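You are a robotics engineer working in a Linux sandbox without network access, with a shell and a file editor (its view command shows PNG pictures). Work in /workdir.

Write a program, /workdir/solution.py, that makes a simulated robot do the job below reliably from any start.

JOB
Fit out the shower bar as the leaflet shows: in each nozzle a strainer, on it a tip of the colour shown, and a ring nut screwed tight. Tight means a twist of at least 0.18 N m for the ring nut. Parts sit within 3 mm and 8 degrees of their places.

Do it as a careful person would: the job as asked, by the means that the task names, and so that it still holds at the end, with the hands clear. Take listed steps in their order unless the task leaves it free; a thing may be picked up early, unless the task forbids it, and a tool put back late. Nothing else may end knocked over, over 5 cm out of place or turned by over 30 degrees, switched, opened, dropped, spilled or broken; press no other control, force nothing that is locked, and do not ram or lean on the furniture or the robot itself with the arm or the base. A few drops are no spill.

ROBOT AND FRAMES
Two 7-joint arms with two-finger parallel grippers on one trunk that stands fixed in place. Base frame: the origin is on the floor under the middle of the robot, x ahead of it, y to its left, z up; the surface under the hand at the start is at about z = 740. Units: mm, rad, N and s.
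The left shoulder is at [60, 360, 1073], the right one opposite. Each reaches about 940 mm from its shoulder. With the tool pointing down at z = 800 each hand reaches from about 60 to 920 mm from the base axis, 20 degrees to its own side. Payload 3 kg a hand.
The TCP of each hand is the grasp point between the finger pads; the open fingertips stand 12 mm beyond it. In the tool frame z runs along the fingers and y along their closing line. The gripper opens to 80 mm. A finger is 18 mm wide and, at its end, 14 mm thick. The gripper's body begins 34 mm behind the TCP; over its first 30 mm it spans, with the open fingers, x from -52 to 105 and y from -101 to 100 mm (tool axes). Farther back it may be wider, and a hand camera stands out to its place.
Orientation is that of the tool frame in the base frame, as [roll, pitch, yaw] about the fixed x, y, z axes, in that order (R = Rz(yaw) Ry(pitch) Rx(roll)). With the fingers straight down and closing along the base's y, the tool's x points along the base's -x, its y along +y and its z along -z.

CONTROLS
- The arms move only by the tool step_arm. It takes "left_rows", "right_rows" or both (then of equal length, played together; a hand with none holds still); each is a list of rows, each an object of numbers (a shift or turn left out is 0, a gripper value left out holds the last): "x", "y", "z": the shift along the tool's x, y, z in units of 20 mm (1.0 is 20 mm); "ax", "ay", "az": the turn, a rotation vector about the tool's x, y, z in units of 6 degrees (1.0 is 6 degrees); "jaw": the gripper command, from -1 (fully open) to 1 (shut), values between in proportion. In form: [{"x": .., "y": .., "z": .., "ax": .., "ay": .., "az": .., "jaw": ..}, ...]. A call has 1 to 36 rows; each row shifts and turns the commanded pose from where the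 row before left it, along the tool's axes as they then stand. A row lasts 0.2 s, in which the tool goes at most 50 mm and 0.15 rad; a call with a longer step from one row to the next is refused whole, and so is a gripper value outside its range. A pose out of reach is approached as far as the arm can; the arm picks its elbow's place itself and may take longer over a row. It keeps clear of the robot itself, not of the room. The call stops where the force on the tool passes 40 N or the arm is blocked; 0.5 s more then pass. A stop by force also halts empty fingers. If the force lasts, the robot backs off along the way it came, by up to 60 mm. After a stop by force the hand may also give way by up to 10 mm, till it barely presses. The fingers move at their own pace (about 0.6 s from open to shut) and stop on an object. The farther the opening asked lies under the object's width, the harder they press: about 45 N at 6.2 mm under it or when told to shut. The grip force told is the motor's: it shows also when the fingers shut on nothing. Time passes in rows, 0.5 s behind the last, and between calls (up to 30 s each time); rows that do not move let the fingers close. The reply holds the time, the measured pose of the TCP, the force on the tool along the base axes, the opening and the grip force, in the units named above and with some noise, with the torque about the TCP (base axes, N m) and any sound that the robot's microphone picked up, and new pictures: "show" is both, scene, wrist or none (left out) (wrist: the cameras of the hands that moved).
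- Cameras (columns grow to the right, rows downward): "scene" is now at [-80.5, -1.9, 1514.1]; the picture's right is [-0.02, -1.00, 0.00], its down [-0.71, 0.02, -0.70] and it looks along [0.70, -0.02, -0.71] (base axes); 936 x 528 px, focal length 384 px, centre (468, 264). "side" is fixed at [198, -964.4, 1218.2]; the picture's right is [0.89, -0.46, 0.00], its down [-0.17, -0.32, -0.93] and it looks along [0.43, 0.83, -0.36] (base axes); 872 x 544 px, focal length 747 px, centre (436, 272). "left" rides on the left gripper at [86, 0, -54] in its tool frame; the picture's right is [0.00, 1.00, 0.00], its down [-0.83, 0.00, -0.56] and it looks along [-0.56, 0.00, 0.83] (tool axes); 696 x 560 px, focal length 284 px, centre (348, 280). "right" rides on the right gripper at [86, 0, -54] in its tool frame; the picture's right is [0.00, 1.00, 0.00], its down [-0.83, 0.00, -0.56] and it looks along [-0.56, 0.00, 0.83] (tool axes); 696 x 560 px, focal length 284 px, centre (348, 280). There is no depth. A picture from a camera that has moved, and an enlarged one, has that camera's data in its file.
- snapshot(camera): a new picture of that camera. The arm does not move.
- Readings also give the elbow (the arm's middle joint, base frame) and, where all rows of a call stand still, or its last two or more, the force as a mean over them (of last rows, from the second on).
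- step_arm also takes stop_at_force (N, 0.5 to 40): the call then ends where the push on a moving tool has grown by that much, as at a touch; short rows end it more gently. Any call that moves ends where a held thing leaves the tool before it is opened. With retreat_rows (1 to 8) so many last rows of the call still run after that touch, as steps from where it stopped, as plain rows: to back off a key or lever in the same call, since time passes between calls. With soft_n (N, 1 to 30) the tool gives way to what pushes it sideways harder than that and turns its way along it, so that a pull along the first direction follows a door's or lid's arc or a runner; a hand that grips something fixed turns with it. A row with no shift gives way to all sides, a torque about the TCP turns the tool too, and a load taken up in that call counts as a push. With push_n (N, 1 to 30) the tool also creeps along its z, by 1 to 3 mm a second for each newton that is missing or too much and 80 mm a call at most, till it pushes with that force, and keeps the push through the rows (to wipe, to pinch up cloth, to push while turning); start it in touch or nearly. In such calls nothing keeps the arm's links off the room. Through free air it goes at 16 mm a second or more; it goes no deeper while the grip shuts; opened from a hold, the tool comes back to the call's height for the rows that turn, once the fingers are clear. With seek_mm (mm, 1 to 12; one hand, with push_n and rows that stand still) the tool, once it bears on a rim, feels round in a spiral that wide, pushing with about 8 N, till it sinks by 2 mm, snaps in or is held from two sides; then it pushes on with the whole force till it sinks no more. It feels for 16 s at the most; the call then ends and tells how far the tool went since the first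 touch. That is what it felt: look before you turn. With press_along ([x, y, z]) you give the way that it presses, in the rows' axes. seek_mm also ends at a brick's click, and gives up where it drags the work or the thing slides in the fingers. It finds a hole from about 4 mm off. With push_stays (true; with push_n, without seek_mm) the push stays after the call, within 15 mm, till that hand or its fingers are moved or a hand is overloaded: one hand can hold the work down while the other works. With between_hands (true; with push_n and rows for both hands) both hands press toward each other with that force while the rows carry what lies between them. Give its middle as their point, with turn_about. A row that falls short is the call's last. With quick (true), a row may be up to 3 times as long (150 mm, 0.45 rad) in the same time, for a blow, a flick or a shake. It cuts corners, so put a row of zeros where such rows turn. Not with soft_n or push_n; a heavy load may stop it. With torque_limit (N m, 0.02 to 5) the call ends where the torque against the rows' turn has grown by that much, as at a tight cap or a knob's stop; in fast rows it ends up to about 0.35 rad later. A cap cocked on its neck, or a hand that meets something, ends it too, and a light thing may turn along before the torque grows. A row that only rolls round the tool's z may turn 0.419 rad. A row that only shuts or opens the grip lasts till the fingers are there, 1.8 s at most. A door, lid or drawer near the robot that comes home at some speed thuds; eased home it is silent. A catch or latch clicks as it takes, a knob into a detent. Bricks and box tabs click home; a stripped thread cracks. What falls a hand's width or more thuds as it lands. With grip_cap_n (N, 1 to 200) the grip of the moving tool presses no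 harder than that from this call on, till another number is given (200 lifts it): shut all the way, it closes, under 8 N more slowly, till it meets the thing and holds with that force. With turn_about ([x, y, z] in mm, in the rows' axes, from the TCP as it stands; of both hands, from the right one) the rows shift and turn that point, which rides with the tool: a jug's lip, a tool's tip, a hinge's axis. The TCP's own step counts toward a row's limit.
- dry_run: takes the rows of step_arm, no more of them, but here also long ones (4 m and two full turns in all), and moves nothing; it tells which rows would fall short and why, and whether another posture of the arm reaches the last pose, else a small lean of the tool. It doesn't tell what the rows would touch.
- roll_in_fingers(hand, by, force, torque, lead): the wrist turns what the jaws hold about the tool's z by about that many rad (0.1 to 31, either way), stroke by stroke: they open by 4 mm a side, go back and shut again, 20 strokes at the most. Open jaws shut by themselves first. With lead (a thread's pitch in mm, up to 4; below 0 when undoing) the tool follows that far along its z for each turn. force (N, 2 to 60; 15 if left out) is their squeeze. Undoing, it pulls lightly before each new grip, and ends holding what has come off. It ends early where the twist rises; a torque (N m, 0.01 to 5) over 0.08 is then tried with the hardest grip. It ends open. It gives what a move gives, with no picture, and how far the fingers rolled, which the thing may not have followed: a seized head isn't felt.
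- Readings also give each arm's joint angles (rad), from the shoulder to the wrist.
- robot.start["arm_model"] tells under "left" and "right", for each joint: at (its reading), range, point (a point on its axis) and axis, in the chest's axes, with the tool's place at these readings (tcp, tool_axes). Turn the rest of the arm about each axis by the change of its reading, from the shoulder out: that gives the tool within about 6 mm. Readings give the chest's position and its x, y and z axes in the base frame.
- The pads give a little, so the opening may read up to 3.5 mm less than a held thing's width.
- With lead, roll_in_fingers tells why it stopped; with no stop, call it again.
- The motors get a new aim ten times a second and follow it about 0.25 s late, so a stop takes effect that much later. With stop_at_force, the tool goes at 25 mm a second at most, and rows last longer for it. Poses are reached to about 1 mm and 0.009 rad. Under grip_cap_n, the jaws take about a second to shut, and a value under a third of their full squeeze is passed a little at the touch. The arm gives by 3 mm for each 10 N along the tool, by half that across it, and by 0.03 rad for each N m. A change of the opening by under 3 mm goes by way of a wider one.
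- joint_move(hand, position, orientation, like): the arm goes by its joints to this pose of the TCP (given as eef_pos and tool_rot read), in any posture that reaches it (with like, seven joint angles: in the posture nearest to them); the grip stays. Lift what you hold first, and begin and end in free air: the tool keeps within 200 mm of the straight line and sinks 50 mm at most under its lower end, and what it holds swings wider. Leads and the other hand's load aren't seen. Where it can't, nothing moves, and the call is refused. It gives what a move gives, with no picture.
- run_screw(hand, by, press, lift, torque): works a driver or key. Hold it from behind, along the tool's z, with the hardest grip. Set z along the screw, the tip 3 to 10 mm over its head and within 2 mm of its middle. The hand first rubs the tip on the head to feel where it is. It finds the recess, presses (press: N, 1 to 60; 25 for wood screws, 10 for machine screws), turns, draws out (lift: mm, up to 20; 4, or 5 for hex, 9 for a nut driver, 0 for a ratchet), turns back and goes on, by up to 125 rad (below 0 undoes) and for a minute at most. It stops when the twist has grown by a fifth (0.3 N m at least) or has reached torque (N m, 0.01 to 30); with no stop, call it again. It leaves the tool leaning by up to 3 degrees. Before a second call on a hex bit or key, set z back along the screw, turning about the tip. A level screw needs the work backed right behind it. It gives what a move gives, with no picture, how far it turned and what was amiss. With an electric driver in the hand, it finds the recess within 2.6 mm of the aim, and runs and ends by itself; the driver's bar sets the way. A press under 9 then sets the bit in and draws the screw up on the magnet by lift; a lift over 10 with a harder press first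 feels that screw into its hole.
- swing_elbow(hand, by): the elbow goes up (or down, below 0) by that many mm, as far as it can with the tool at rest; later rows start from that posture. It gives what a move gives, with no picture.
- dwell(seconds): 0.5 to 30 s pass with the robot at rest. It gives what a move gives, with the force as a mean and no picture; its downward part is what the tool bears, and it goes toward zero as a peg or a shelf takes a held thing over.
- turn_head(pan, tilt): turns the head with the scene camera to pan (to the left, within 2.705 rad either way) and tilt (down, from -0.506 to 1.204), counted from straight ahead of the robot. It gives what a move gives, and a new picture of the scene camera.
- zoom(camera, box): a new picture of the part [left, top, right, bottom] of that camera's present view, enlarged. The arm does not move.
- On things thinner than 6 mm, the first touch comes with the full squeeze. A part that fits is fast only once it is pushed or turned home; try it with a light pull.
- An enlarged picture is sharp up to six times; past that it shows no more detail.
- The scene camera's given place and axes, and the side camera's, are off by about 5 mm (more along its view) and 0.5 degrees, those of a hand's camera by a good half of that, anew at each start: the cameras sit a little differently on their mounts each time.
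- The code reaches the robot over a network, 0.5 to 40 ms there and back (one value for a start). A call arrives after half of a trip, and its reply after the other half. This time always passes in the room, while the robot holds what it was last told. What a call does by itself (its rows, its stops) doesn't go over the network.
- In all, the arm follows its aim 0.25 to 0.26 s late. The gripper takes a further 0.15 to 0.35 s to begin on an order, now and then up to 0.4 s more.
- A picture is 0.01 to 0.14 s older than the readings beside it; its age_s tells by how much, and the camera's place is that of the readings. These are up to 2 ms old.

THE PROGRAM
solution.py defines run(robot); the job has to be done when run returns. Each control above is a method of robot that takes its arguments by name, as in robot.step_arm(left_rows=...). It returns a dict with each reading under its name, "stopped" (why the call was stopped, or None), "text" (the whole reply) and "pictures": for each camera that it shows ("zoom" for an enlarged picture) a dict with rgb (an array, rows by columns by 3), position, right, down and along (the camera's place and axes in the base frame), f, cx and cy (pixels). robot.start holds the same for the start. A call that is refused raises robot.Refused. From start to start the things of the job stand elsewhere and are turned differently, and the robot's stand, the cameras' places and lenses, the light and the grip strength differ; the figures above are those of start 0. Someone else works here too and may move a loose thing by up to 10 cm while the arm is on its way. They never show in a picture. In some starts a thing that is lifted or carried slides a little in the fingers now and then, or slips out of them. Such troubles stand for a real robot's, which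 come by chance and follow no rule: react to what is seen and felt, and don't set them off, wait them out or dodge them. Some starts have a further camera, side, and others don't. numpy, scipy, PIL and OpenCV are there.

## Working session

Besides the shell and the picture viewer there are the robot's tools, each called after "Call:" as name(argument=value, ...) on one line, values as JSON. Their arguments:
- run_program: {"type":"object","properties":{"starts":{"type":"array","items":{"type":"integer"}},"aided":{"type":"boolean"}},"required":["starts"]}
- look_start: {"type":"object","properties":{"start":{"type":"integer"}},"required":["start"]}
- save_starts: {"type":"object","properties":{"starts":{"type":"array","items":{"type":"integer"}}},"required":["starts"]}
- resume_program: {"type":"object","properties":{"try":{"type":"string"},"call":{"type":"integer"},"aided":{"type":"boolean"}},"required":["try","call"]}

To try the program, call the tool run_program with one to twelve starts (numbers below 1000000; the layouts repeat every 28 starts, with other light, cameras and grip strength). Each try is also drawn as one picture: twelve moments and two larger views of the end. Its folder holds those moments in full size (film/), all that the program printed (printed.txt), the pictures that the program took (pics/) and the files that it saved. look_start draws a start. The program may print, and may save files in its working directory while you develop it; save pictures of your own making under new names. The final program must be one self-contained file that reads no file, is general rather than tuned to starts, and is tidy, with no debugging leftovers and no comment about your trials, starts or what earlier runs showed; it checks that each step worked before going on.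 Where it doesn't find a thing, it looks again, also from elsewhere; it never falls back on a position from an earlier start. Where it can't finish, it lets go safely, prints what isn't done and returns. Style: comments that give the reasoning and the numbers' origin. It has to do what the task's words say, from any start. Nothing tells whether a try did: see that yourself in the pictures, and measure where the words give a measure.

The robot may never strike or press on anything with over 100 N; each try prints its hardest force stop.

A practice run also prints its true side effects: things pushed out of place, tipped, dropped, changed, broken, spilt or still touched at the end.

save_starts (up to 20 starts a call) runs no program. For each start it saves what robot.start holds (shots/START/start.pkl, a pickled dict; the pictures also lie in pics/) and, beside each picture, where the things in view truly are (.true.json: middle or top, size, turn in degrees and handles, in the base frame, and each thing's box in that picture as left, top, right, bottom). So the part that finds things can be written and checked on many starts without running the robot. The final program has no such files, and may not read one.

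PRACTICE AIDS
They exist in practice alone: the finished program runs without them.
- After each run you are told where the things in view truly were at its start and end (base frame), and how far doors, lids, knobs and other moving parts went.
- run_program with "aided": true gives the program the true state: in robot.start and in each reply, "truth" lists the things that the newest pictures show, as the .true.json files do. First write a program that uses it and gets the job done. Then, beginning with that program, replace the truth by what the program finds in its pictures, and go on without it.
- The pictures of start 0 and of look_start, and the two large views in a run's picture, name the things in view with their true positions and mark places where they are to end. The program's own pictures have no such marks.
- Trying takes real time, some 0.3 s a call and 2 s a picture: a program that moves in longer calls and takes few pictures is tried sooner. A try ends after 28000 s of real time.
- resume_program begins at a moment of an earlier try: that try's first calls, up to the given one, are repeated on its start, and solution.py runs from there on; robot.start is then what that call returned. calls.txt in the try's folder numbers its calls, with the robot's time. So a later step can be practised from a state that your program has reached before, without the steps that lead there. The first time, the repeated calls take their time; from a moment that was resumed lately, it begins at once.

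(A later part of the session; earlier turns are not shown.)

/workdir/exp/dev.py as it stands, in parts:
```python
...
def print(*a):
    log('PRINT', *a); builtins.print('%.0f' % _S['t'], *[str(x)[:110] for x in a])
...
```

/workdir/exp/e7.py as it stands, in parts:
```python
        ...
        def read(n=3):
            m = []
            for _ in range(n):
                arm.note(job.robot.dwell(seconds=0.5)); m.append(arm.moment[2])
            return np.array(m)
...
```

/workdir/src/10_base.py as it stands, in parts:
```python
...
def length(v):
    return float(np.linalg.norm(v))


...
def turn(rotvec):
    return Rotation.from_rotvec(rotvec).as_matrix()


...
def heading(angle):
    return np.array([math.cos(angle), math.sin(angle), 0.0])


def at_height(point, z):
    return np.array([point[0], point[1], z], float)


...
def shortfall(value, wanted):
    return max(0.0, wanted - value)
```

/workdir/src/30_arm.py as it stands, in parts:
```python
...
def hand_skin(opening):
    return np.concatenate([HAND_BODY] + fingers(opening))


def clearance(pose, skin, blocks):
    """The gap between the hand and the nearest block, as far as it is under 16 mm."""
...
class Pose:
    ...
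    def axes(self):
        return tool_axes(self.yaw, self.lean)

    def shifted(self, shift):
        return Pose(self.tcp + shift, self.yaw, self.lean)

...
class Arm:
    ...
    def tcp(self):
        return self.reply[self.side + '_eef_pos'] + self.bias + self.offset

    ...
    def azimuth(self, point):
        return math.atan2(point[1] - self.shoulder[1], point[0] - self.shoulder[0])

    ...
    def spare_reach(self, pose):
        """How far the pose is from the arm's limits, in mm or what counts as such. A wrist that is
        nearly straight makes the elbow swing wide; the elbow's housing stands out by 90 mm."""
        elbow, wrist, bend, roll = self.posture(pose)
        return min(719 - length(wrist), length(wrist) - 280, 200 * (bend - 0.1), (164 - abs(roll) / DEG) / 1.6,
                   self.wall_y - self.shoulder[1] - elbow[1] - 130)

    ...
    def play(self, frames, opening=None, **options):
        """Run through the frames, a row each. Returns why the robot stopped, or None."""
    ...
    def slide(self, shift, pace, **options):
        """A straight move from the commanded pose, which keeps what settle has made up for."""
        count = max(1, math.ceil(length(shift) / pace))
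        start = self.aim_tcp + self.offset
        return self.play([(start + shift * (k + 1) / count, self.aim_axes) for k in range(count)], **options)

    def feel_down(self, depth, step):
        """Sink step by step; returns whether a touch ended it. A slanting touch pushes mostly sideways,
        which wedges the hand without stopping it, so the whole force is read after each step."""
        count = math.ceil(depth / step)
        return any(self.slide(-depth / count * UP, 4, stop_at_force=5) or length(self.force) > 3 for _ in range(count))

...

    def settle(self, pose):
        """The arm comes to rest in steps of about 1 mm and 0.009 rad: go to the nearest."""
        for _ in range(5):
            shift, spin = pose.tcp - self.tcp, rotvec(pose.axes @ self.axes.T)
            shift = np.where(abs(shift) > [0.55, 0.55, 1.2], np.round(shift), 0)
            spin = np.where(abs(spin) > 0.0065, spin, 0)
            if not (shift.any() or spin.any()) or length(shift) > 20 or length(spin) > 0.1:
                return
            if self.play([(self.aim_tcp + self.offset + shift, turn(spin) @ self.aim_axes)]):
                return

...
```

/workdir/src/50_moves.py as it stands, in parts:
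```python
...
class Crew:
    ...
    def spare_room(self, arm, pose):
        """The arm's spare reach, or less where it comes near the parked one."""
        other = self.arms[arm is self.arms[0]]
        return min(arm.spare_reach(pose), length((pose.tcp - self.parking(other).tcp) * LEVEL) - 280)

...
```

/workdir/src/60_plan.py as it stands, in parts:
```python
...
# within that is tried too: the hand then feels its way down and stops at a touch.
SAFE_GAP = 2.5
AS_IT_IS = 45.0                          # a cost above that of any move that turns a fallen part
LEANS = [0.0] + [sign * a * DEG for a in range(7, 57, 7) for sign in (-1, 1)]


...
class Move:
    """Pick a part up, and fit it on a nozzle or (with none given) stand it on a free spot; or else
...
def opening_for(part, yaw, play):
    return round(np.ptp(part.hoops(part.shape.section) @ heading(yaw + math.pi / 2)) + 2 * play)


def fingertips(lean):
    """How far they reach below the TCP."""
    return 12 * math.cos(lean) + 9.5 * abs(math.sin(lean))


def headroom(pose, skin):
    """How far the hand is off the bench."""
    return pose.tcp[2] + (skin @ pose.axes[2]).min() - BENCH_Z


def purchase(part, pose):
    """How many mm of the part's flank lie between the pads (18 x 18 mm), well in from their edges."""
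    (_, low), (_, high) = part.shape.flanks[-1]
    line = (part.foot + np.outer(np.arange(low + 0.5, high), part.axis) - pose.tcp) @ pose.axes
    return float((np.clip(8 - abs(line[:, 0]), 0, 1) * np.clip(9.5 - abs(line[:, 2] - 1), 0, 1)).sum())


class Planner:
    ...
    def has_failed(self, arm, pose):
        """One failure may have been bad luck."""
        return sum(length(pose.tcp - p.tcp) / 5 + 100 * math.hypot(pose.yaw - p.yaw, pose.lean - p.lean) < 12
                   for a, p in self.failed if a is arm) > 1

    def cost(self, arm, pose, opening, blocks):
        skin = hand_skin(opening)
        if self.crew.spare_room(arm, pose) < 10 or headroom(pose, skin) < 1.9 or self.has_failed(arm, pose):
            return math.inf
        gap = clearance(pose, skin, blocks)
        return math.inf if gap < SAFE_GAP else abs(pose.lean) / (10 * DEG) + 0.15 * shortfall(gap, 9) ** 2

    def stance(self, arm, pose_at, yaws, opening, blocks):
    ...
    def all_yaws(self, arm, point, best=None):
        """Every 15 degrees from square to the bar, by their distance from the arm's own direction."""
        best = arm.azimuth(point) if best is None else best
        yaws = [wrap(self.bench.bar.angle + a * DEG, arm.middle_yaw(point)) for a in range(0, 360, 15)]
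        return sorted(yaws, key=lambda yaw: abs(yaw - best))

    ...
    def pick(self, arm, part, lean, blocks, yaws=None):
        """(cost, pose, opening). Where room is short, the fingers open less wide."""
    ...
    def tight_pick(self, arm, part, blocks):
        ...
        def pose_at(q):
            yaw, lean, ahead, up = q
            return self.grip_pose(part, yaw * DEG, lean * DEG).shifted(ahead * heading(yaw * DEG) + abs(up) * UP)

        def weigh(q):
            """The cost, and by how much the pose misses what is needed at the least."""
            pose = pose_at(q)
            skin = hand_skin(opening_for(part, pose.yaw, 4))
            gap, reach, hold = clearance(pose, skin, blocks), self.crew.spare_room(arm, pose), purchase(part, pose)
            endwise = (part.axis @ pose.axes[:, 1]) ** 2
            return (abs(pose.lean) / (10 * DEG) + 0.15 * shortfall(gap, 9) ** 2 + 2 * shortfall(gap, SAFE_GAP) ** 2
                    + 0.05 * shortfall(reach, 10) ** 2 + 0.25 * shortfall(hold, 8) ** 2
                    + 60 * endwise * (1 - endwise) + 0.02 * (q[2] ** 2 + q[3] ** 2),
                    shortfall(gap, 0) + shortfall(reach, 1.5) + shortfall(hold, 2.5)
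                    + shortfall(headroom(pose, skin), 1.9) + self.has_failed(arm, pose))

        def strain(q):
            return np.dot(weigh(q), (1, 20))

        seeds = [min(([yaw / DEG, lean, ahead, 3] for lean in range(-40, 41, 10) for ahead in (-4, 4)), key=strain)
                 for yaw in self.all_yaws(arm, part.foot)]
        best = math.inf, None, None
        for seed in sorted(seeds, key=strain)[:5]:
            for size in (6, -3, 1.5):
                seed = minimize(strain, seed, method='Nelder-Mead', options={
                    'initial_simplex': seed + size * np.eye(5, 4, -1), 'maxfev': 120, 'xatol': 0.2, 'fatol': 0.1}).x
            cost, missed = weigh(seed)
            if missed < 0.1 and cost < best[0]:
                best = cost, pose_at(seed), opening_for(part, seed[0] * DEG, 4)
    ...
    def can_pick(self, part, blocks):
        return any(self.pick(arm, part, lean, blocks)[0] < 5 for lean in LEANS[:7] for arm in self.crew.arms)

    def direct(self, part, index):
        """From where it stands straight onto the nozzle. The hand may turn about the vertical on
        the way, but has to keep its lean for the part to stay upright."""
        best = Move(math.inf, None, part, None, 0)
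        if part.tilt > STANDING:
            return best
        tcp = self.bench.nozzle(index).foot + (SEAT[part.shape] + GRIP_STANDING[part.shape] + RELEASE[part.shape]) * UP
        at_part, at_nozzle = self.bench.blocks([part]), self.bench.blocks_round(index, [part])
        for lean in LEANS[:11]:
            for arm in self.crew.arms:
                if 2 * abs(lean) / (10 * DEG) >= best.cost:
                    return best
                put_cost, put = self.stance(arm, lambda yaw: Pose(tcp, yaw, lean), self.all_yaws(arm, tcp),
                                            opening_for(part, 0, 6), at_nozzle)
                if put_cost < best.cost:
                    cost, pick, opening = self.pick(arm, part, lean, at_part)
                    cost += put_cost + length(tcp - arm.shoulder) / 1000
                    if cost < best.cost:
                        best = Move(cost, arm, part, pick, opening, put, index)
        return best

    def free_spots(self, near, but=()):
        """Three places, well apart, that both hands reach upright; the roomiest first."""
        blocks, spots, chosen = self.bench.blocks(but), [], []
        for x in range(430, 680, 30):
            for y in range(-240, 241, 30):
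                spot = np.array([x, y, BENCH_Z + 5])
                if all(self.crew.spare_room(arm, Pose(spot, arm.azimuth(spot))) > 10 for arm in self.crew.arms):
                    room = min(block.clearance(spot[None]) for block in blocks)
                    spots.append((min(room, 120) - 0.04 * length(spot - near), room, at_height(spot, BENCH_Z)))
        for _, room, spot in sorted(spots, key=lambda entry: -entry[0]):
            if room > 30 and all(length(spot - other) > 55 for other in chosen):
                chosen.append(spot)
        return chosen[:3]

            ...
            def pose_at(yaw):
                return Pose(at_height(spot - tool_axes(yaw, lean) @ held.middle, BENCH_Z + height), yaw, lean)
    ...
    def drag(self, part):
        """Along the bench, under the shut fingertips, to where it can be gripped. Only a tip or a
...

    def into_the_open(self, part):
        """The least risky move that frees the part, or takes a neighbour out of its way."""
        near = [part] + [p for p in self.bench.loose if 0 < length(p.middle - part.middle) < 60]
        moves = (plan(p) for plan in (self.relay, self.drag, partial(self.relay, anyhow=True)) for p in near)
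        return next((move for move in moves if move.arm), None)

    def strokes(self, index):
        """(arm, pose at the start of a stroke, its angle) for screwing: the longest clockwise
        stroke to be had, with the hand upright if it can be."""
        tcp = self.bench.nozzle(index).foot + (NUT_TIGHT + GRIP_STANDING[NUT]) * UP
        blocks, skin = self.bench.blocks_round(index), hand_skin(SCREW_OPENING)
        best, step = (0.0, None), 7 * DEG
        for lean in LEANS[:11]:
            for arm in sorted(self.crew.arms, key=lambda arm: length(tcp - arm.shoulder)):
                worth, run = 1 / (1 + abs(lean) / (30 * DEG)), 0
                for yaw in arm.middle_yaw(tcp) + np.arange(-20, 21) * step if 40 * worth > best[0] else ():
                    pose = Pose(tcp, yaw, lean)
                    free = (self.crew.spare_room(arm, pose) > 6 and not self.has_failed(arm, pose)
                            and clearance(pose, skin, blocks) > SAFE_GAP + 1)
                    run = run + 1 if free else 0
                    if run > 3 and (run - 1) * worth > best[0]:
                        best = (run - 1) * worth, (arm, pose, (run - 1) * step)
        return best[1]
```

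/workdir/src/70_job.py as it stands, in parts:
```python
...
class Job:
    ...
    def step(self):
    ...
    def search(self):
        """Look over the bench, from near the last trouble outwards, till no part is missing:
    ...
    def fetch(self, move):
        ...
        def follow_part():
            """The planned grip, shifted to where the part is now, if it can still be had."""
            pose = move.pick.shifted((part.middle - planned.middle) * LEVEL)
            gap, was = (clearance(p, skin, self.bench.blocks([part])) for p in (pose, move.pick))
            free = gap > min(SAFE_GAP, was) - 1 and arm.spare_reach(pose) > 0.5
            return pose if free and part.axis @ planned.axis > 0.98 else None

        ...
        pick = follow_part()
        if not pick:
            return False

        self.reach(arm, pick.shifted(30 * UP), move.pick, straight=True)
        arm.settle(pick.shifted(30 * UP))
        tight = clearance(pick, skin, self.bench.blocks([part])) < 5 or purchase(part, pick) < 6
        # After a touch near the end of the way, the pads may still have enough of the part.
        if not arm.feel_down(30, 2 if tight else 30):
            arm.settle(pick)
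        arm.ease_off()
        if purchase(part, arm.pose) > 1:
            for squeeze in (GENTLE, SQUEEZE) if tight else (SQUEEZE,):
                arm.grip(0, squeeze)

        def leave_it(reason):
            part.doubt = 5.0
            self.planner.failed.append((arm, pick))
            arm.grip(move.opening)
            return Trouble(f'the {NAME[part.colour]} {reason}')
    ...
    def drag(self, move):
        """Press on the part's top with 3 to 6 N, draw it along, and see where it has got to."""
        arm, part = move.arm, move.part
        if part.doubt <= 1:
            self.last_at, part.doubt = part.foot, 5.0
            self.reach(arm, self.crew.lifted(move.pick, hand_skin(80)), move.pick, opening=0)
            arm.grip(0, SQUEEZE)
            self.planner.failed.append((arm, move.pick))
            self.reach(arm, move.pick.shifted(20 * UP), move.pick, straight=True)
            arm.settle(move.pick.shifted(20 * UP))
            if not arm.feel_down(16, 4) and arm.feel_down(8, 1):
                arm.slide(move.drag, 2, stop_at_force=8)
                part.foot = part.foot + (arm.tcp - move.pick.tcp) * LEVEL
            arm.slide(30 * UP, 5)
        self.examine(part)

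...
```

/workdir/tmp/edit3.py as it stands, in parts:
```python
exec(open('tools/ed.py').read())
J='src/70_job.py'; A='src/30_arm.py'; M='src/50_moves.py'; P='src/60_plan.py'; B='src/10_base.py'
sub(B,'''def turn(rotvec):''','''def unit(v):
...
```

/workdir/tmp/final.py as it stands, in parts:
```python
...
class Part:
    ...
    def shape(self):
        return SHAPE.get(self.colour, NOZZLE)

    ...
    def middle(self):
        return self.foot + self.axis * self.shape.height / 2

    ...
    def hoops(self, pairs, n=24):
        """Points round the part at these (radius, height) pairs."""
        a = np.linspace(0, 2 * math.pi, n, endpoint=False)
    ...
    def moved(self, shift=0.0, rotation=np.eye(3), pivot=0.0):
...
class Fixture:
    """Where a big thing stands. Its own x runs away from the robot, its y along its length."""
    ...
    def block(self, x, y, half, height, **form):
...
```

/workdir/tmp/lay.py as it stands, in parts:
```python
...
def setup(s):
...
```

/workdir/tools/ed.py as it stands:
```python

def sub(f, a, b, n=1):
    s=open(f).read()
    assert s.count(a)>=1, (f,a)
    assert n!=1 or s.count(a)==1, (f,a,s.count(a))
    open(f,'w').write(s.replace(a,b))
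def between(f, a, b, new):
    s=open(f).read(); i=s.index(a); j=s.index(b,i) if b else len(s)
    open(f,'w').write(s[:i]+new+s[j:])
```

```bash
cd /workdir && cat > tools/drops.py <<'EOF'
import glob,re,sys
seen=set()
for f in sorted(glob.glob('runs/*/log.txt')):
    L=open(f).read().split('\n'); fetch=None; delib=False
    for i,l in enumerate(L):
        if ' fetch Move' in l: fetch=l; delib=False; t0=None
        if "'grip_cap_n': 20" in l: t0=float(l.split()[0])
        if 'DROP at' in l: delib=True
        if fetch and (('left the tool' in l and ' play ' in l) or 'no longer in the fingers' in l or 'has dropped' in l):
            m=re.search(r'Move\(\S+ (\w+) (\w+) \[([^\]]*)\]',fetch)
            if not m: continue
            col=m.group(2); pos=re.search(r'\[([^\]]*)\]',l)
            nxt=next((x for x in L[i:] if re.search(r'any_pose %s'%col,x) and '#' not in x),'')
            up=next((re.search(r'%s\[[^\]]*\]'%col,x.split(' -')[0] if x.endswith(' -') else x) for x in L[i:] if 'update +' in x and col+'[' in x),None)
            print(f.split('/')[1],'D' if delib else 'N',l.split()[0],'dt %.1f'%(float(l.split()[0])-(t0 or 0)),col,'from',' '.join(m.group(3).split()[:2]),'at',pos and ' '.join(pos.group(1).split()),'->',up and up.group(0),' '.join(nxt.split()[2:8])[:44]); fetch=None
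EOF
python3 tools/drops.py
```

```text
014_start12 N 501.6 dt 4.1 black from 675.5 -399.9 at 772.4 -226.5 884.9 -> None black [ 706.9 -304.1 740.2] t0.2
014_start7 N 548.5 dt 3.4 black from 611.7 -121.1 at 660.2 -104.4 881.5 -> None 
015_start5 N 284.0 dt 7.6 green from 506.8 -11.2 at 518.6 -32.5 881.2 -> None green [ 690.4 -126. 747.3] t79.5
016_start0 D 178.7 dt 9.9 green from 534.8 267.8 at None -> green[574.  38.] green [603.1 34.2 746.9] t79.8 [-0.98
016_start0 D 461.1 dt 6.4 red from 429.2 1.5 at None -> None 
016_start0 D 588.9 dt 6.2 black from 744.6 -536.5 at None -> None 
016_start1 D 149.1 dt 5.3 green from 645.3 -68.9 at None -> None green [ 707.8 -142.5 746.3] t78.9
016_start1 D 371.0 dt 6.5 red from 715. -391. at None -> None red [ 667.4 -319.7 750.3] t99.0
016_start1 D 610.9 dt 7.1 black from 600.6 -472.6 at None -> None 
016_start10 D 352.5 dt 7.9 green from 585.6 239.4 at None -> green[504. 317.] green [476.2 311.8 747. ] t79.7
016_start10 D 616.6 dt 6.8 blue from 705.4 -38.3 at None -> None 
016_start10 D 892.4 dt 5.6 black from 744.8 -407.5 at None -> None black [ 822.4 -412.2 765. ]
016_start5 D 217.5 dt 8.5 green from 735.6 253. at None -> None green [649.4 -53.3 747. ] t80.4
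016_start5 D 391.1 dt 7.2 red from 815.8 -421.8 at None -> None 
016_start5 D 526.0 dt 4.8 black from 674.6 -349.8 at None -> None 
016_start8 D 171.9 dt 6.1 green from 712.5 383.3 at None -> green[737. 374.] green [711.6 381.7 747.3] t81.0 [0.99
016_start8 D 333.4 dt 5.4 red from 597.4 270.9 at None -> red[599. 269.] 
016_start8 D 585.8 dt 5.1 black from 689.3 -105.2 at None -> None black [733.5 -16.3 764.3] t177.7 [
016_start9 D 385.3 dt 7.0 green from 429.4 90.9 at None -> green[556.  14.] green [577.8 -5.7 747. ] t80.3
016_start9 D 767.8 dt 6.4 blue from 429. 0.4 at None -> None 
016_start9 D 835.8 dt 8.2 black from 748.6 -578.5 at None -> None black [ 787.4 -431.8 765.4] t178.7
017_start30 D 182.6 dt 7.7 green from 622.7 322.7 at None -> green[785.  64.] green [769.8 69.7 785.7] t2.4 [0.01
017_start31 D 287.1 dt 6.8 green from 430.3 29.8 at None -> green[453.  62.] green [437.7 43.2 746.5] t79.8 [0.41
017_start31 N 350.0 dt 15.5 green from 437.7 43.2 at 434.6 87.4 880.7 -> green[408. 103.] green [433.4 88.3 747. ] t80.2
017_start31 D 591.6 dt 10.9 blue from 538. -205.7 at None -> None 
017_start31 D 896.5 dt 7.4 black from 664. -120. at None -> black[719.  48.] black [735.9 50. 739.8] t0.7 [-0.01
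017_start32 D 324.2 dt 9.1 green from 600.2 239.6 at None -> green[704.  17.] green [678.5 11.7 746.7] t80.0 [0.97
017_start32 D 575.4 dt 7.9 blue from 546.3 -22.3 at None -> None 
017_start32 D 1046.6 dt 6.6 black from 609.2 -117.6 at None -> None 
017_start34 D 90.1 dt 5.8 green from 711.6 161.5 at None -> green[822. 239.] green [817.2 220.8 746. ] t79.6
017_start34 D 501.5 dt 4.8 blue from 687.8 -139.7 at None -> None 
017_start34 D 563.9 dt 6.6 black from 462.3 -102.5 at None -> None 
017_start35 D 347.0 dt 7.3 green from 801.8 219.9 at None -> green[811. 187.] green [798.8 220.4 746.9] t78.8 [
017_start35 N 449.6 dt 7.2 green from 417.4 -17.4 at 433.5 6.9 879.4 -> green[ 447. -121.] 
017_start35 D 502.1 dt 6.4 red from 544. 86.6 at None -> red[589.  28.] 
017_start35 D 654.8 dt 5.0 black from 608.5 -248.5 at None -> None black [649.9 -61.3 787. ] t94.2
017_start35 N 888.4 dt 3.5 black from 696. -115.2 at 753.1 -78.5 884.6 -> None black [649.9 -61.3 787. ] t94.2
017_start39 D 301.3 dt 8.2 green from 551.1 361.3 at None -> green[595. 348.] green [571.1 359.7 747.8] t81.1 [
017_start39 D 553.6 dt 7.0 yellow from 690.6 -134. at None -> None 
017_start39 D 628.5 dt 5.5 black from 558.5 -391.8 at None -> None 
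017_start40 D 317.1 dt 6.0 green from 783.7 44.7 at None -> green[760.  37.] green [787.7 51.7 747.1] t80.0 [-0.91
017_start40 D 565.2 dt 5.7 yellow from 550. 148.6 at None -> yellow[550. 146.] 
017_start40 D 864.6 dt 6.4 black from 743.1 -385.1 at None -> None 
017_start41 D 211.5 dt 6.5 green from 482.6 -148.4 at None -> None 
017_start41 N 379.7 dt 4.5 red from 520.5 58.9 at 768.1 -32.7 871.9 -> None red [634.4 -54.8 750.4] t98.9 [-0.76
017_start41 D 483.6 dt 5.8 red from 521.5 -62.3 at None -> None 
017_start41 D 701.7 dt 5.2 black from 808. -447.6 at None -> None black [ 775. -551. 765.3] t178.6
017_start41 N 723.5 dt 3.3 black from 803.9 -458. at 798.1 -406.8 876.6 -> None black [ 775. -551. 765.3] t178.6
017_start41 N 958.1 dt 4.8 black from 490.7 -89.5 at None -> None 
019_start62 N 193.1 dt 0.0 red from 765.2 -294.2 at 767.3 -295.5 759.5 -> None 
026_start1 D 152.5 dt 6.8 green from 644.7 -68.8 at None -> None green [ 676.9 -135.2 746.3] t80.4
026_start1 N 227.3 dt 10.7 green from 676.9 -135.2 at 441. -114.1 786.5 -> green[ 651. -134.] green [523.3 -97.6 747. ] t80.9
026_start1 D 464.8 dt 6.7 yellow from 645.4 -572.4 at None -> None 
026_start1 N 534.6 dt 4.0 blue from 680.3 -159.6 at 768.5 -120.5 871.2 -> None blue [ 728.3 -127.8 750.3] t98.4
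026_start1 D 673.9 dt 5.4 black from 600.1 -472.9 at None -> None 
026_start10 D 340.2 dt 6.4 green from 603.8 357.7 at None -> green[502. 372.] green [482.4 386. 747. ] t80.7
026_start10 D 611.6 dt 5.2 red from 591.9 47.2 at None -> red[605.  42.] red [595.6 47.1 750.6] t98.7 [
026_start10 D 1071.6 dt 6.8 black from 428.2 -61.6 at None -> black[566.  48.] 
026_start30 D 186.5 dt 9.3 green from 623.4 323.2 at None -> green[786.  64.] green [769.9 71.7 839.3] t179.0 [
026_start30 D 405.9 dt 6.5 red from 430.1 -60.2 at None -> None 
026_start30 N 688.0 dt 3.3 black from 612.7 -207.7 at 647. -176.2 876.8 -> None black [ 824.7 -283.8 765.4] t178.6
026_start30 D 841.9 dt 6.3 black from 776.3 -345.9 at None -> None black [ 824.7 -283.8 765.4] t178.6
026_start35 D 382.8 dt 7.4 green from 801.5 219.6 at None -> green[826. 211.] green [806.6 220.7 747.6] t80.9 [0.96
026_start39 D 315.2 dt 8.3 green from 551.3 361.4 at None -> green[574. 339.] green [548.5 346.5 747.5] t81.4 [0.99
026_start39 D 579.6 dt 7.8 yellow from 691.3 -134.3 at None -> None yellow [ 741.6 -108. 739.4] t0.3
026_start39 D 710.9 dt 6.1 black from 558.8 -391.7 at None -> None 
026_start40 D 377.4 dt 6.5 green from 549.8 90.4 at None -> green[552.  48.] green [549.9 72.8 747.5] t80.7 [
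026_start40 D 653.5 dt 7.7 yellow from 430.6 60.2 at None -> yellow[440.  68.] 
026_start40 D 1056.8 dt 6.4 black from 742.3 -383.2 at None -> None 
026_start62 D 180.7 dt 5.9 green from 712.4 165.1 at None -> green[711. 165.] 
026_start62 D 303.0 dt 7.0 red from 765.9 -294.5 at None -> None 
026_start62 D 633.2 dt 8.3 black from 587.1 -282.9 at None -> None black [717.5 -93. 758.4] t90.0 [-0.99
026_start69 D 200.6 dt 6.3 green from 534.7 -165.2 at None -> None green [ 528.1 -172.8 747.2] t80.7
026_start69 D 569.4 dt 7.6 red from 521.4 59.4 at None -> red[657.  16.] red [658.3 13.5 754.3] t0.1 [-0.
026_start69 D 1347.8 dt 7.3 black from 856.4 -356. at None -> None black [ 810.7 -243.5 739.8] t1.1
029_start13 D 199.4 dt 6.2 green from 535. -166.2 at None -> None green [ 726.6 -151. 748.1] t82.3
029_start13 D 621.8 dt 7.4 blue from 675.5 -170.6 at None -> None 
029_start13 D 667.6 dt 5.2 black from 827.9 -512.6 at None -> None black [ 824.5 -518.1 758.8] t90.1
029_start30 D 188.8 dt 9.1 green from 622.1 323.3 at None -> None green [ 583.5 -147.2 747.7] t80.2
029_start30 N 347.2 dt 14.2 green from 414.4 -130.6 at 434.9 120.6 793.4 -> green[418. 101.] green [394.1 118.1 748. ] t80.8
029_start30 D 518.5 dt 6.4 red from 429.7 1.3 at None -> None 
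029_start30 D 1048.6 dt 5.7 black from 577. -4.4 at None -> None black [714.1 -43.3 740. ] t1.3
029_start32 D 315.9 dt 9.2 green from 600.5 239.5 at None -> green[728.  81.] green [757.7 81.4 746.7] t80.8 [-0.99
029_start32 D 660.5 dt 7.5 blue from 545. -22.7 at None -> None 
029_start32 D 1204.9 dt 6.3 black from 427.9 1.8 at None -> None black [ 292.9 -772.2 675.9] t89.8
029_start35 D 377.5 dt 9.0 green from 801.7 219.6 at None -> green[855.  62.] green [871.9 70.2 727.8] t34.9 [-0.18
029_start35 D 753.4 dt 6.5 red from 543.6 90.3 at None -> red[559.  62.] 
029_start35 D 957.1 dt 5.1 black from 608.6 -248.7 at None -> None black [ 682.6 -240.3 766. ]
029_start40 D 333.6 dt 5.8 green from 784.2 44.6 at None -> green[744.  57.] green [758.2 37.1 746.7] t79.4 [-0.4
029_start40 N 396.7 dt 0.0 green from 758.2 37.1 at 745.5 54.3 754. -> green[742.  55.] green [789.4 42.9 748. ] t81.0
029_start40 D 660.9 dt 5.6 yellow from 551.5 149.2 at None -> yellow[553. 148.] 
029_start40 D 1007.7 dt 6.4 black from 744.9 -381.8 at None -> None black [ 709. -368.9 765. ]
029_start62 D 186.4 dt 5.8 green from 712.7 166.2 at None -> green[695. 128.] green [688.2 155.9 747.5] t80.8 [
029_start62 D 422.9 dt 6.9 red from 489.7 180.7 at None -> red[492. 183.] 
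029_start62 D 694.8 dt 7.9 black from 610. -433.5 at None -> None 
029_start65 D 394.2 dt 8.2 green from 600.2 -61.2 at None -> None green [648.3 -76.9 747. ] t80.0
029_start65 D 616.2 dt 8.4 yellow from 608.6 -315.6 at None -> None 
029_start65 D 730.4 dt 5.6 black from 747. -576.6 at None -> None 
029_start69 D 197.4 dt 6.3 green from 535.4 -164.3 at None -> None green [ 627.9 -251. 746.7] t79.6
029_start69 D 523.1 dt 7.6 red from 521. 59.2 at None -> red[629.  42.] 
029_start69 D 1123.5 dt 7.8 black from 856.8 -355.1 at None -> None black [ 854.5 -308.2 765.3] t178.2
039_start30 N 179.6 dt 5.0 black from 714.8 -432.9 at 460.5 -155.2 872.2 -> None 
041_start14 N 350.4 dt 350.4 yellow from 795.1 62.7 at 802.2 62.7 760.8 -> yellow[794. 218.] yellow [797.7 256.7 740.3] t0.1 [0.
041_start16 N 995.5 dt 13.7 black from 691.9 -185.7 at None -> None 
041_start19 N 651.5 dt 4.0 black from 640.6 -29.3 at 758.1 91.5 887.8 -> None black [ 650.1 -260.6 739.8] t0.5
041_start30 N 112.6 dt 6.6 red from 746.6 -146.2 at 421.6 -1.4 872.9 -> None 
```

```bash
cd /workdir && python3 - <<'EOF'
exec(open('tools/ed.py').read())
f='src/30_arm.py'
between(f,'    def feel_down(self','    def settle(self','''    def feel(self, shift, step, limit=3):
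        """Move step by step; returns whether a touch ended it. A slanting touch pushes mostly sideways,
        which wedges the hand without stopping it, so the whole force is read after each step."""
        count = math.ceil(length(shift) / step)
        return any(self.slide(shift / count, 4, stop_at_force=limit + 2) or length(self.force) > limit
                   for _ in range(count))

    def ease_off(self, pose):
        """Rise over the pose till the hand no longer presses. Where a touch has pushed it may be out of reach."""
        for _ in range(8):
            self.play([(at_height(pose.tcp, self.tcp[2] + 1.5), pose.axes)])
            if length(self.force) < 2:
                break

''')
f='src/60_plan.py'
sub(f,'''SAFE_GAP = 2.5
''','''SAFE_GAP = 2.5
# At full stretch the arm strays by 15 mm and more, so some reach is always kept in hand.
SAFE_REACH, LEAST_REACH = 10, 5
''')
sub(f,'''        if self.crew.spare_room(arm, pose) < 10 or headroom(pose, skin) < 1.9 or self.has_failed(arm, pose):
            return math.inf
        gap = clearance(pose, skin, blocks)
        return math.inf if gap < SAFE_GAP else abs(pose.lean) / (10 * DEG) + 0.15 * shortfall(gap, 9) ** 2
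''','''        if self.crew.spare_room(arm, pose) < SAFE_REACH or headroom(pose, skin) < 1.9 or self.has_failed(arm, pose):
            return math.inf
        gap = clearance(pose, skin, blocks)
        return math.inf if gap < SAFE_GAP else abs(pose.lean) / (10 * DEG) + 0.15 * shortfall(gap, 9) ** 2

    def tight_cost(self, arm, pose, opening, blocks):
        """For where the safe margins cannot be had: the cost, and by how much even the least are missed."""
        skin = hand_skin(opening)
        gap, reach = clearance(pose, skin, blocks), self.crew.spare_room(arm, pose)
        return (abs(pose.lean) / (10 * DEG) + 0.15 * shortfall(gap, 9) ** 2 + 2 * shortfall(gap, SAFE_GAP) ** 2
                + 0.2 * shortfall(reach, SAFE_REACH) ** 2,
                shortfall(gap, 0) + shortfall(reach, LEAST_REACH) + shortfall(headroom(pose, skin), 1.9)
                + self.has_failed(arm, pose))
''')
between(f,'''        def weigh(q):''','        def strain(q)','''        def weigh(q):
            pose = pose_at(q)
            cost, missed = self.tight_cost(arm, pose, opening_for(part, pose.yaw, 4), blocks)
            hold, endwise = purchase(part, pose), (part.axis @ pose.axes[:, 1]) ** 2
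            return (cost + 0.25 * shortfall(hold, 8) ** 2 + 60 * endwise * (1 - endwise) + 0.02 * (q[2:] @ q[2:]),
                    missed + shortfall(hold, 2.5))

''')
sub(f,'''        seeds = [min(([yaw / DEG, lean, ahead, 3] for lean in range(-40, 41, 10) for ahead in (-4, 4)), key=strain)
''','''        seeds = [min(np.array(list(product([yaw / DEG], range(-40, 41, 10), (-4, 4), [3]))), key=strain)
''')
sub(f,'''                if all(self.crew.spare_room(arm, Pose(spot, arm.azimuth(spot))) > 10 for arm in self.crew.arms):''',
'''                if all(self.crew.spare_room(arm, Pose(spot, arm.azimuth(spot))) > SAFE_REACH for arm in self.crew.arms):''')
sub(f,'''self.crew.spare_room(arm, pose) > 6 and not''','''self.crew.spare_room(arm, pose) > LEAST_REACH + 1 and not''')
between(f,'''        best = Move(math.inf, None, part, None, 0)
        if part.shape is STRAINER or''','    def into_the_open','''        nothing = Move(math.inf, None, part, None, 0)
        if part.shape is STRAINER or math.sin(part.tilt) > 0.1 or abs(part.lowest - BENCH_Z) > 3:
            return nothing
        blocks, body = self.bench.blocks([part]), part.hoops(part.shape.section)
        top = at_height(part.middle, BENCH_Z + part.shape.height + fingertips(0))

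        # The end of the shut fingers, 18 x 28 mm, has to cover the part's middle.
        starts = []
        for arm, x, y in product(self.crew.arms, (0, -6.5, 6.5), (0, -10, 10)):
            for rank, yaw in enumerate(self.all_yaws(arm, top)):
                pose = Pose(top + turn(yaw * UP) @ [x, y, 0], yaw)
                cost, missed = self.tight_cost(arm, pose, 0, blocks)
                if not missed:
                    starts.append(Move(cost + 0.04 * rank + 0.3 * math.hypot(x, y), arm, part, pose, 0))
        starts.sort(key=lambda move: move.cost)

        def room(shift):
            return np.array([block.clearance(body + shift) for block in blocks])

        # Neither the part nor the hand may come any closer to what it is close to already.
        least, shares = np.minimum(room(0), 2) - 0.3, np.linspace(0.1, 1, 7)
        ways = [heading(self.bench.bar.angle + a * DEG) * far for a in range(0, 360, 15) for far in (30, 60)]
        ways = [way for way in ways if all((room(s * way) > least).all() for s in shares)]
        ways.sort(key=lambda way: 0.3 * length(way) - room(way).min())
        for move, way in product(starts[:8], ways):
            costs = (self.tight_cost(move.arm, move.pick.shifted(s * way), 0, blocks) for s in shares)
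            if (all(cost < move.cost + 3 and not missed for cost, missed in costs)
                    and self.can_pick(part.moved(way), blocks)):
                move.drag = way
                return move
        return nothing

''')
f='src/70_job.py'
sub(f,'arm.spare_reach(pose) > 0.5','arm.spare_reach(pose) > LEAST_REACH - 1')
sub(f,'''        if not arm.feel_down(30, 2 if tight else 30):
            arm.settle(pick)
        arm.ease_off()
''','''        if not arm.feel(-30 * UP, 2 if tight else 30):
            arm.settle(pick)
        if arm.reply['stopped'] or length(arm.force) > 2:
            arm.ease_off(pick)
''')
sub(f,'''            if not arm.feel_down(16, 4) and arm.feel_down(8, 1):
                arm.slide(move.drag, 2, stop_at_force=8)
                part.foot = part.foot + (arm.tcp - move.pick.tcp) * LEVEL
''','''            if not arm.feel(-16 * UP, 4) and arm.feel(-8 * UP, 1):
                arm.feel(move.drag, 3, limit=12)
                part.foot = part.foot + (arm.tcp - move.pick.tcp) * LEVEL
            arm.ease_off(arm.pose if length(arm.tcp - move.pick.tcp) > 20 else move.pick)
''')
EOF
awk 'length>120' src/*.py
cat > tmp/t12.py <<'EOF'
# offline: standing parts behind the pipe
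exec(open('/workdir/tmp/lay.py').read().split("if __name__")[0])
import time
def _p(p): return 'None' if p is None else '%s y%.0f l%.0f' % (p.tcp.round(1),p.yaw / DEG, p.lean / DEG)
j,T=setup(1); b=j.bench; b.leaflet=None; b.holder=None
b.bar=Fixture(np.array([769.,30,740]),0.)
for a in j.crew.arms: a.wall_y=720
for col,x,y in [('yellow',793,58),('yellow',793,30),('yellow',800,0),('yellow',810,0),('yellow',830,0),('black',806,58),('black',806,0),('black',820,0),('green',797,0),('green',797,58)]:
    p=Part(col,np.array([x,y,740.]),UP); b.loose=[p]; out=[];t0=time.time()
    for n in range(3):
        m=j.planner.into_the_open(p)
        if not m: out.append('NONE');break
        g=clearance(m.pick,hand_skin(m.opening),b.blocks([m.part])); r=m.arm.spare_reach(m.pick)
        if m.drag is not None:
            m.part.foot=m.part.foot+m.drag; out.append('DRAG %s %s gap%.1f reach%.1f'%(m.drag[:2].round(),_p(m.pick),g,r)); continue
        out.append('%s[%s gap%.1f reach%.1f hold%.1f c%.0f]'%(m.arm.side[0],_p(m.pick),g,r,purchase(m.part,m.pick),m.cost)); break
    print(col,x,y,'::',*out,'%.0fs'%(time.time()-t0),flush=True)
EOF
python3 tmp/t12.py
```

```text
yellow 793 58 :: NONE 6s
yellow 793 30 :: NONE 5s
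yellow 800 0 :: NONE 4s
yellow 810 0 :: l[[814.4  -0.  765.7] y-0 l15 gap2.0 reach6.1 hold3.6 c28] 5s
yellow 830 0 :: l[[832.2  -0.  762.7] y-0 l25 gap7.2 reach8.9 hold7.3 c14] 5s
black 806 58 :: DRAG [ 8. 29.] [799.5  68.  777.6] y0 l0 gap4.7 reach6.4 l[[813.8  87.  762. ] y0 l7 gap7.6 reach18.8 hold11.6 c10] 1s
black 806 0 :: l[[810.8  -0.  769.9] y-0 l13 gap1.5 reach5.4 hold4.8 c29] 5s
black 820 0 :: l[[823.6  -0.  767.4] y-0 l20 gap6.5 reach9.1 hold7.7 c14] 5s
green 797 0 :: r[[802.    0.3 779.3] y3 l11 gap2.3 reach9.1 hold2.9 c25] 4s
green 797 58 :: l[[803.4  58.  775.4] y-180 l-3 gap3.8 reach9.0 hold6.0 c15] 4s
```

```bash
cd /workdir && python3 - <<'EOF'
exec(open('/workdir/tmp/lay.py').read().split("if __name__")[0])
j,T=setup(1); b=j.bench; b.leaflet=None; b.holder=None
b.bar=Fixture(np.array([769.,30,740]),0.)
for a in j.crew.arms: a.wall_y=720
arm=j.crew.arms[1]; p=Part('yellow',np.array([793,58,740.]),UP); b.loose=[p]; bl=b.blocks([p])
for yaw in (0,-math.pi):
  for x in (793,797,799.5):
    for lean in (0,1,2):
        pose=Pose(np.array([x,68,774.]),yaw,lean*DEG*(1 if yaw==0 else -1))
        print(yaw,x,lean,round(clearance(pose,hand_skin(0),bl),1),round(arm.spare_reach(pose),1),j.planner.tight_cost(arm,pose,0,bl))
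for x in (790,800,808):
  for y in (58,88,118): print(x,y,round(arm.spare_reach(Pose(np.array([x,y,760.]))),1),end='; ')
EOF
```

```text
0 793 0 -1.8 12.0 (54.47600000000001, 1.8000000000000007)
0 793 1 -1.6 15.1 (51.27173345472456, 1.635496651093515)
0 793 2 -1.5 18.2 (48.73213577403145, 1.4997198749514808)
0 797 0 0.5 8.3 (19.42736791036389, 0.0)
0 797 1 0.2 11.4 (21.90809645624647, 0.0)
0 797 2 -0.0 14.5 (25.419522507612392, 0.044508918378710405)
0 799.5 0 2.2 6.0 (10.517628467948208, 0.0)
0 799.5 1 1.6 9.1 (10.149736189629985, 0.0)
0 799.5 2 1.2 12.2 (13.002019743768637, 0.0)
-3.141592653589793 793 0 -1.8 12.0 (54.47600000000001, 1.8000000000000007)
-3.141592653589793 793 1 -1.6 15.1 (51.27173345472456, 1.635496651093515)
-3.141592653589793 793 2 -1.5 18.2 (48.73213577403145, 1.4997198749514808)
-3.141592653589793 797 0 0.5 8.3 (19.42736791036389, 0.0)
-3.141592653589793 797 1 0.2 11.4 (21.90809645624647, 0.0)
-3.141592653589793 797 2 -0.0 14.5 (25.419522507612392, 0.044508918378710405)
-3.141592653589793 799.5 0 2.2 6.0 (10.517628467948208, 0.0)
-3.141592653589793 799.5 1 1.6 9.1 (10.149736189629985, 0.0)
-3.141592653589793 799.5 2 1.2 12.2 (13.002019743768637, 0.0)
790 58 9.0; 790 88 19.9; 790 118 29.7; 800 58 -0.1; 800 88 10.6; 800 118 20.3; 808 58 -7.4; 808 88 3.2; 808 118 12.8; 
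```

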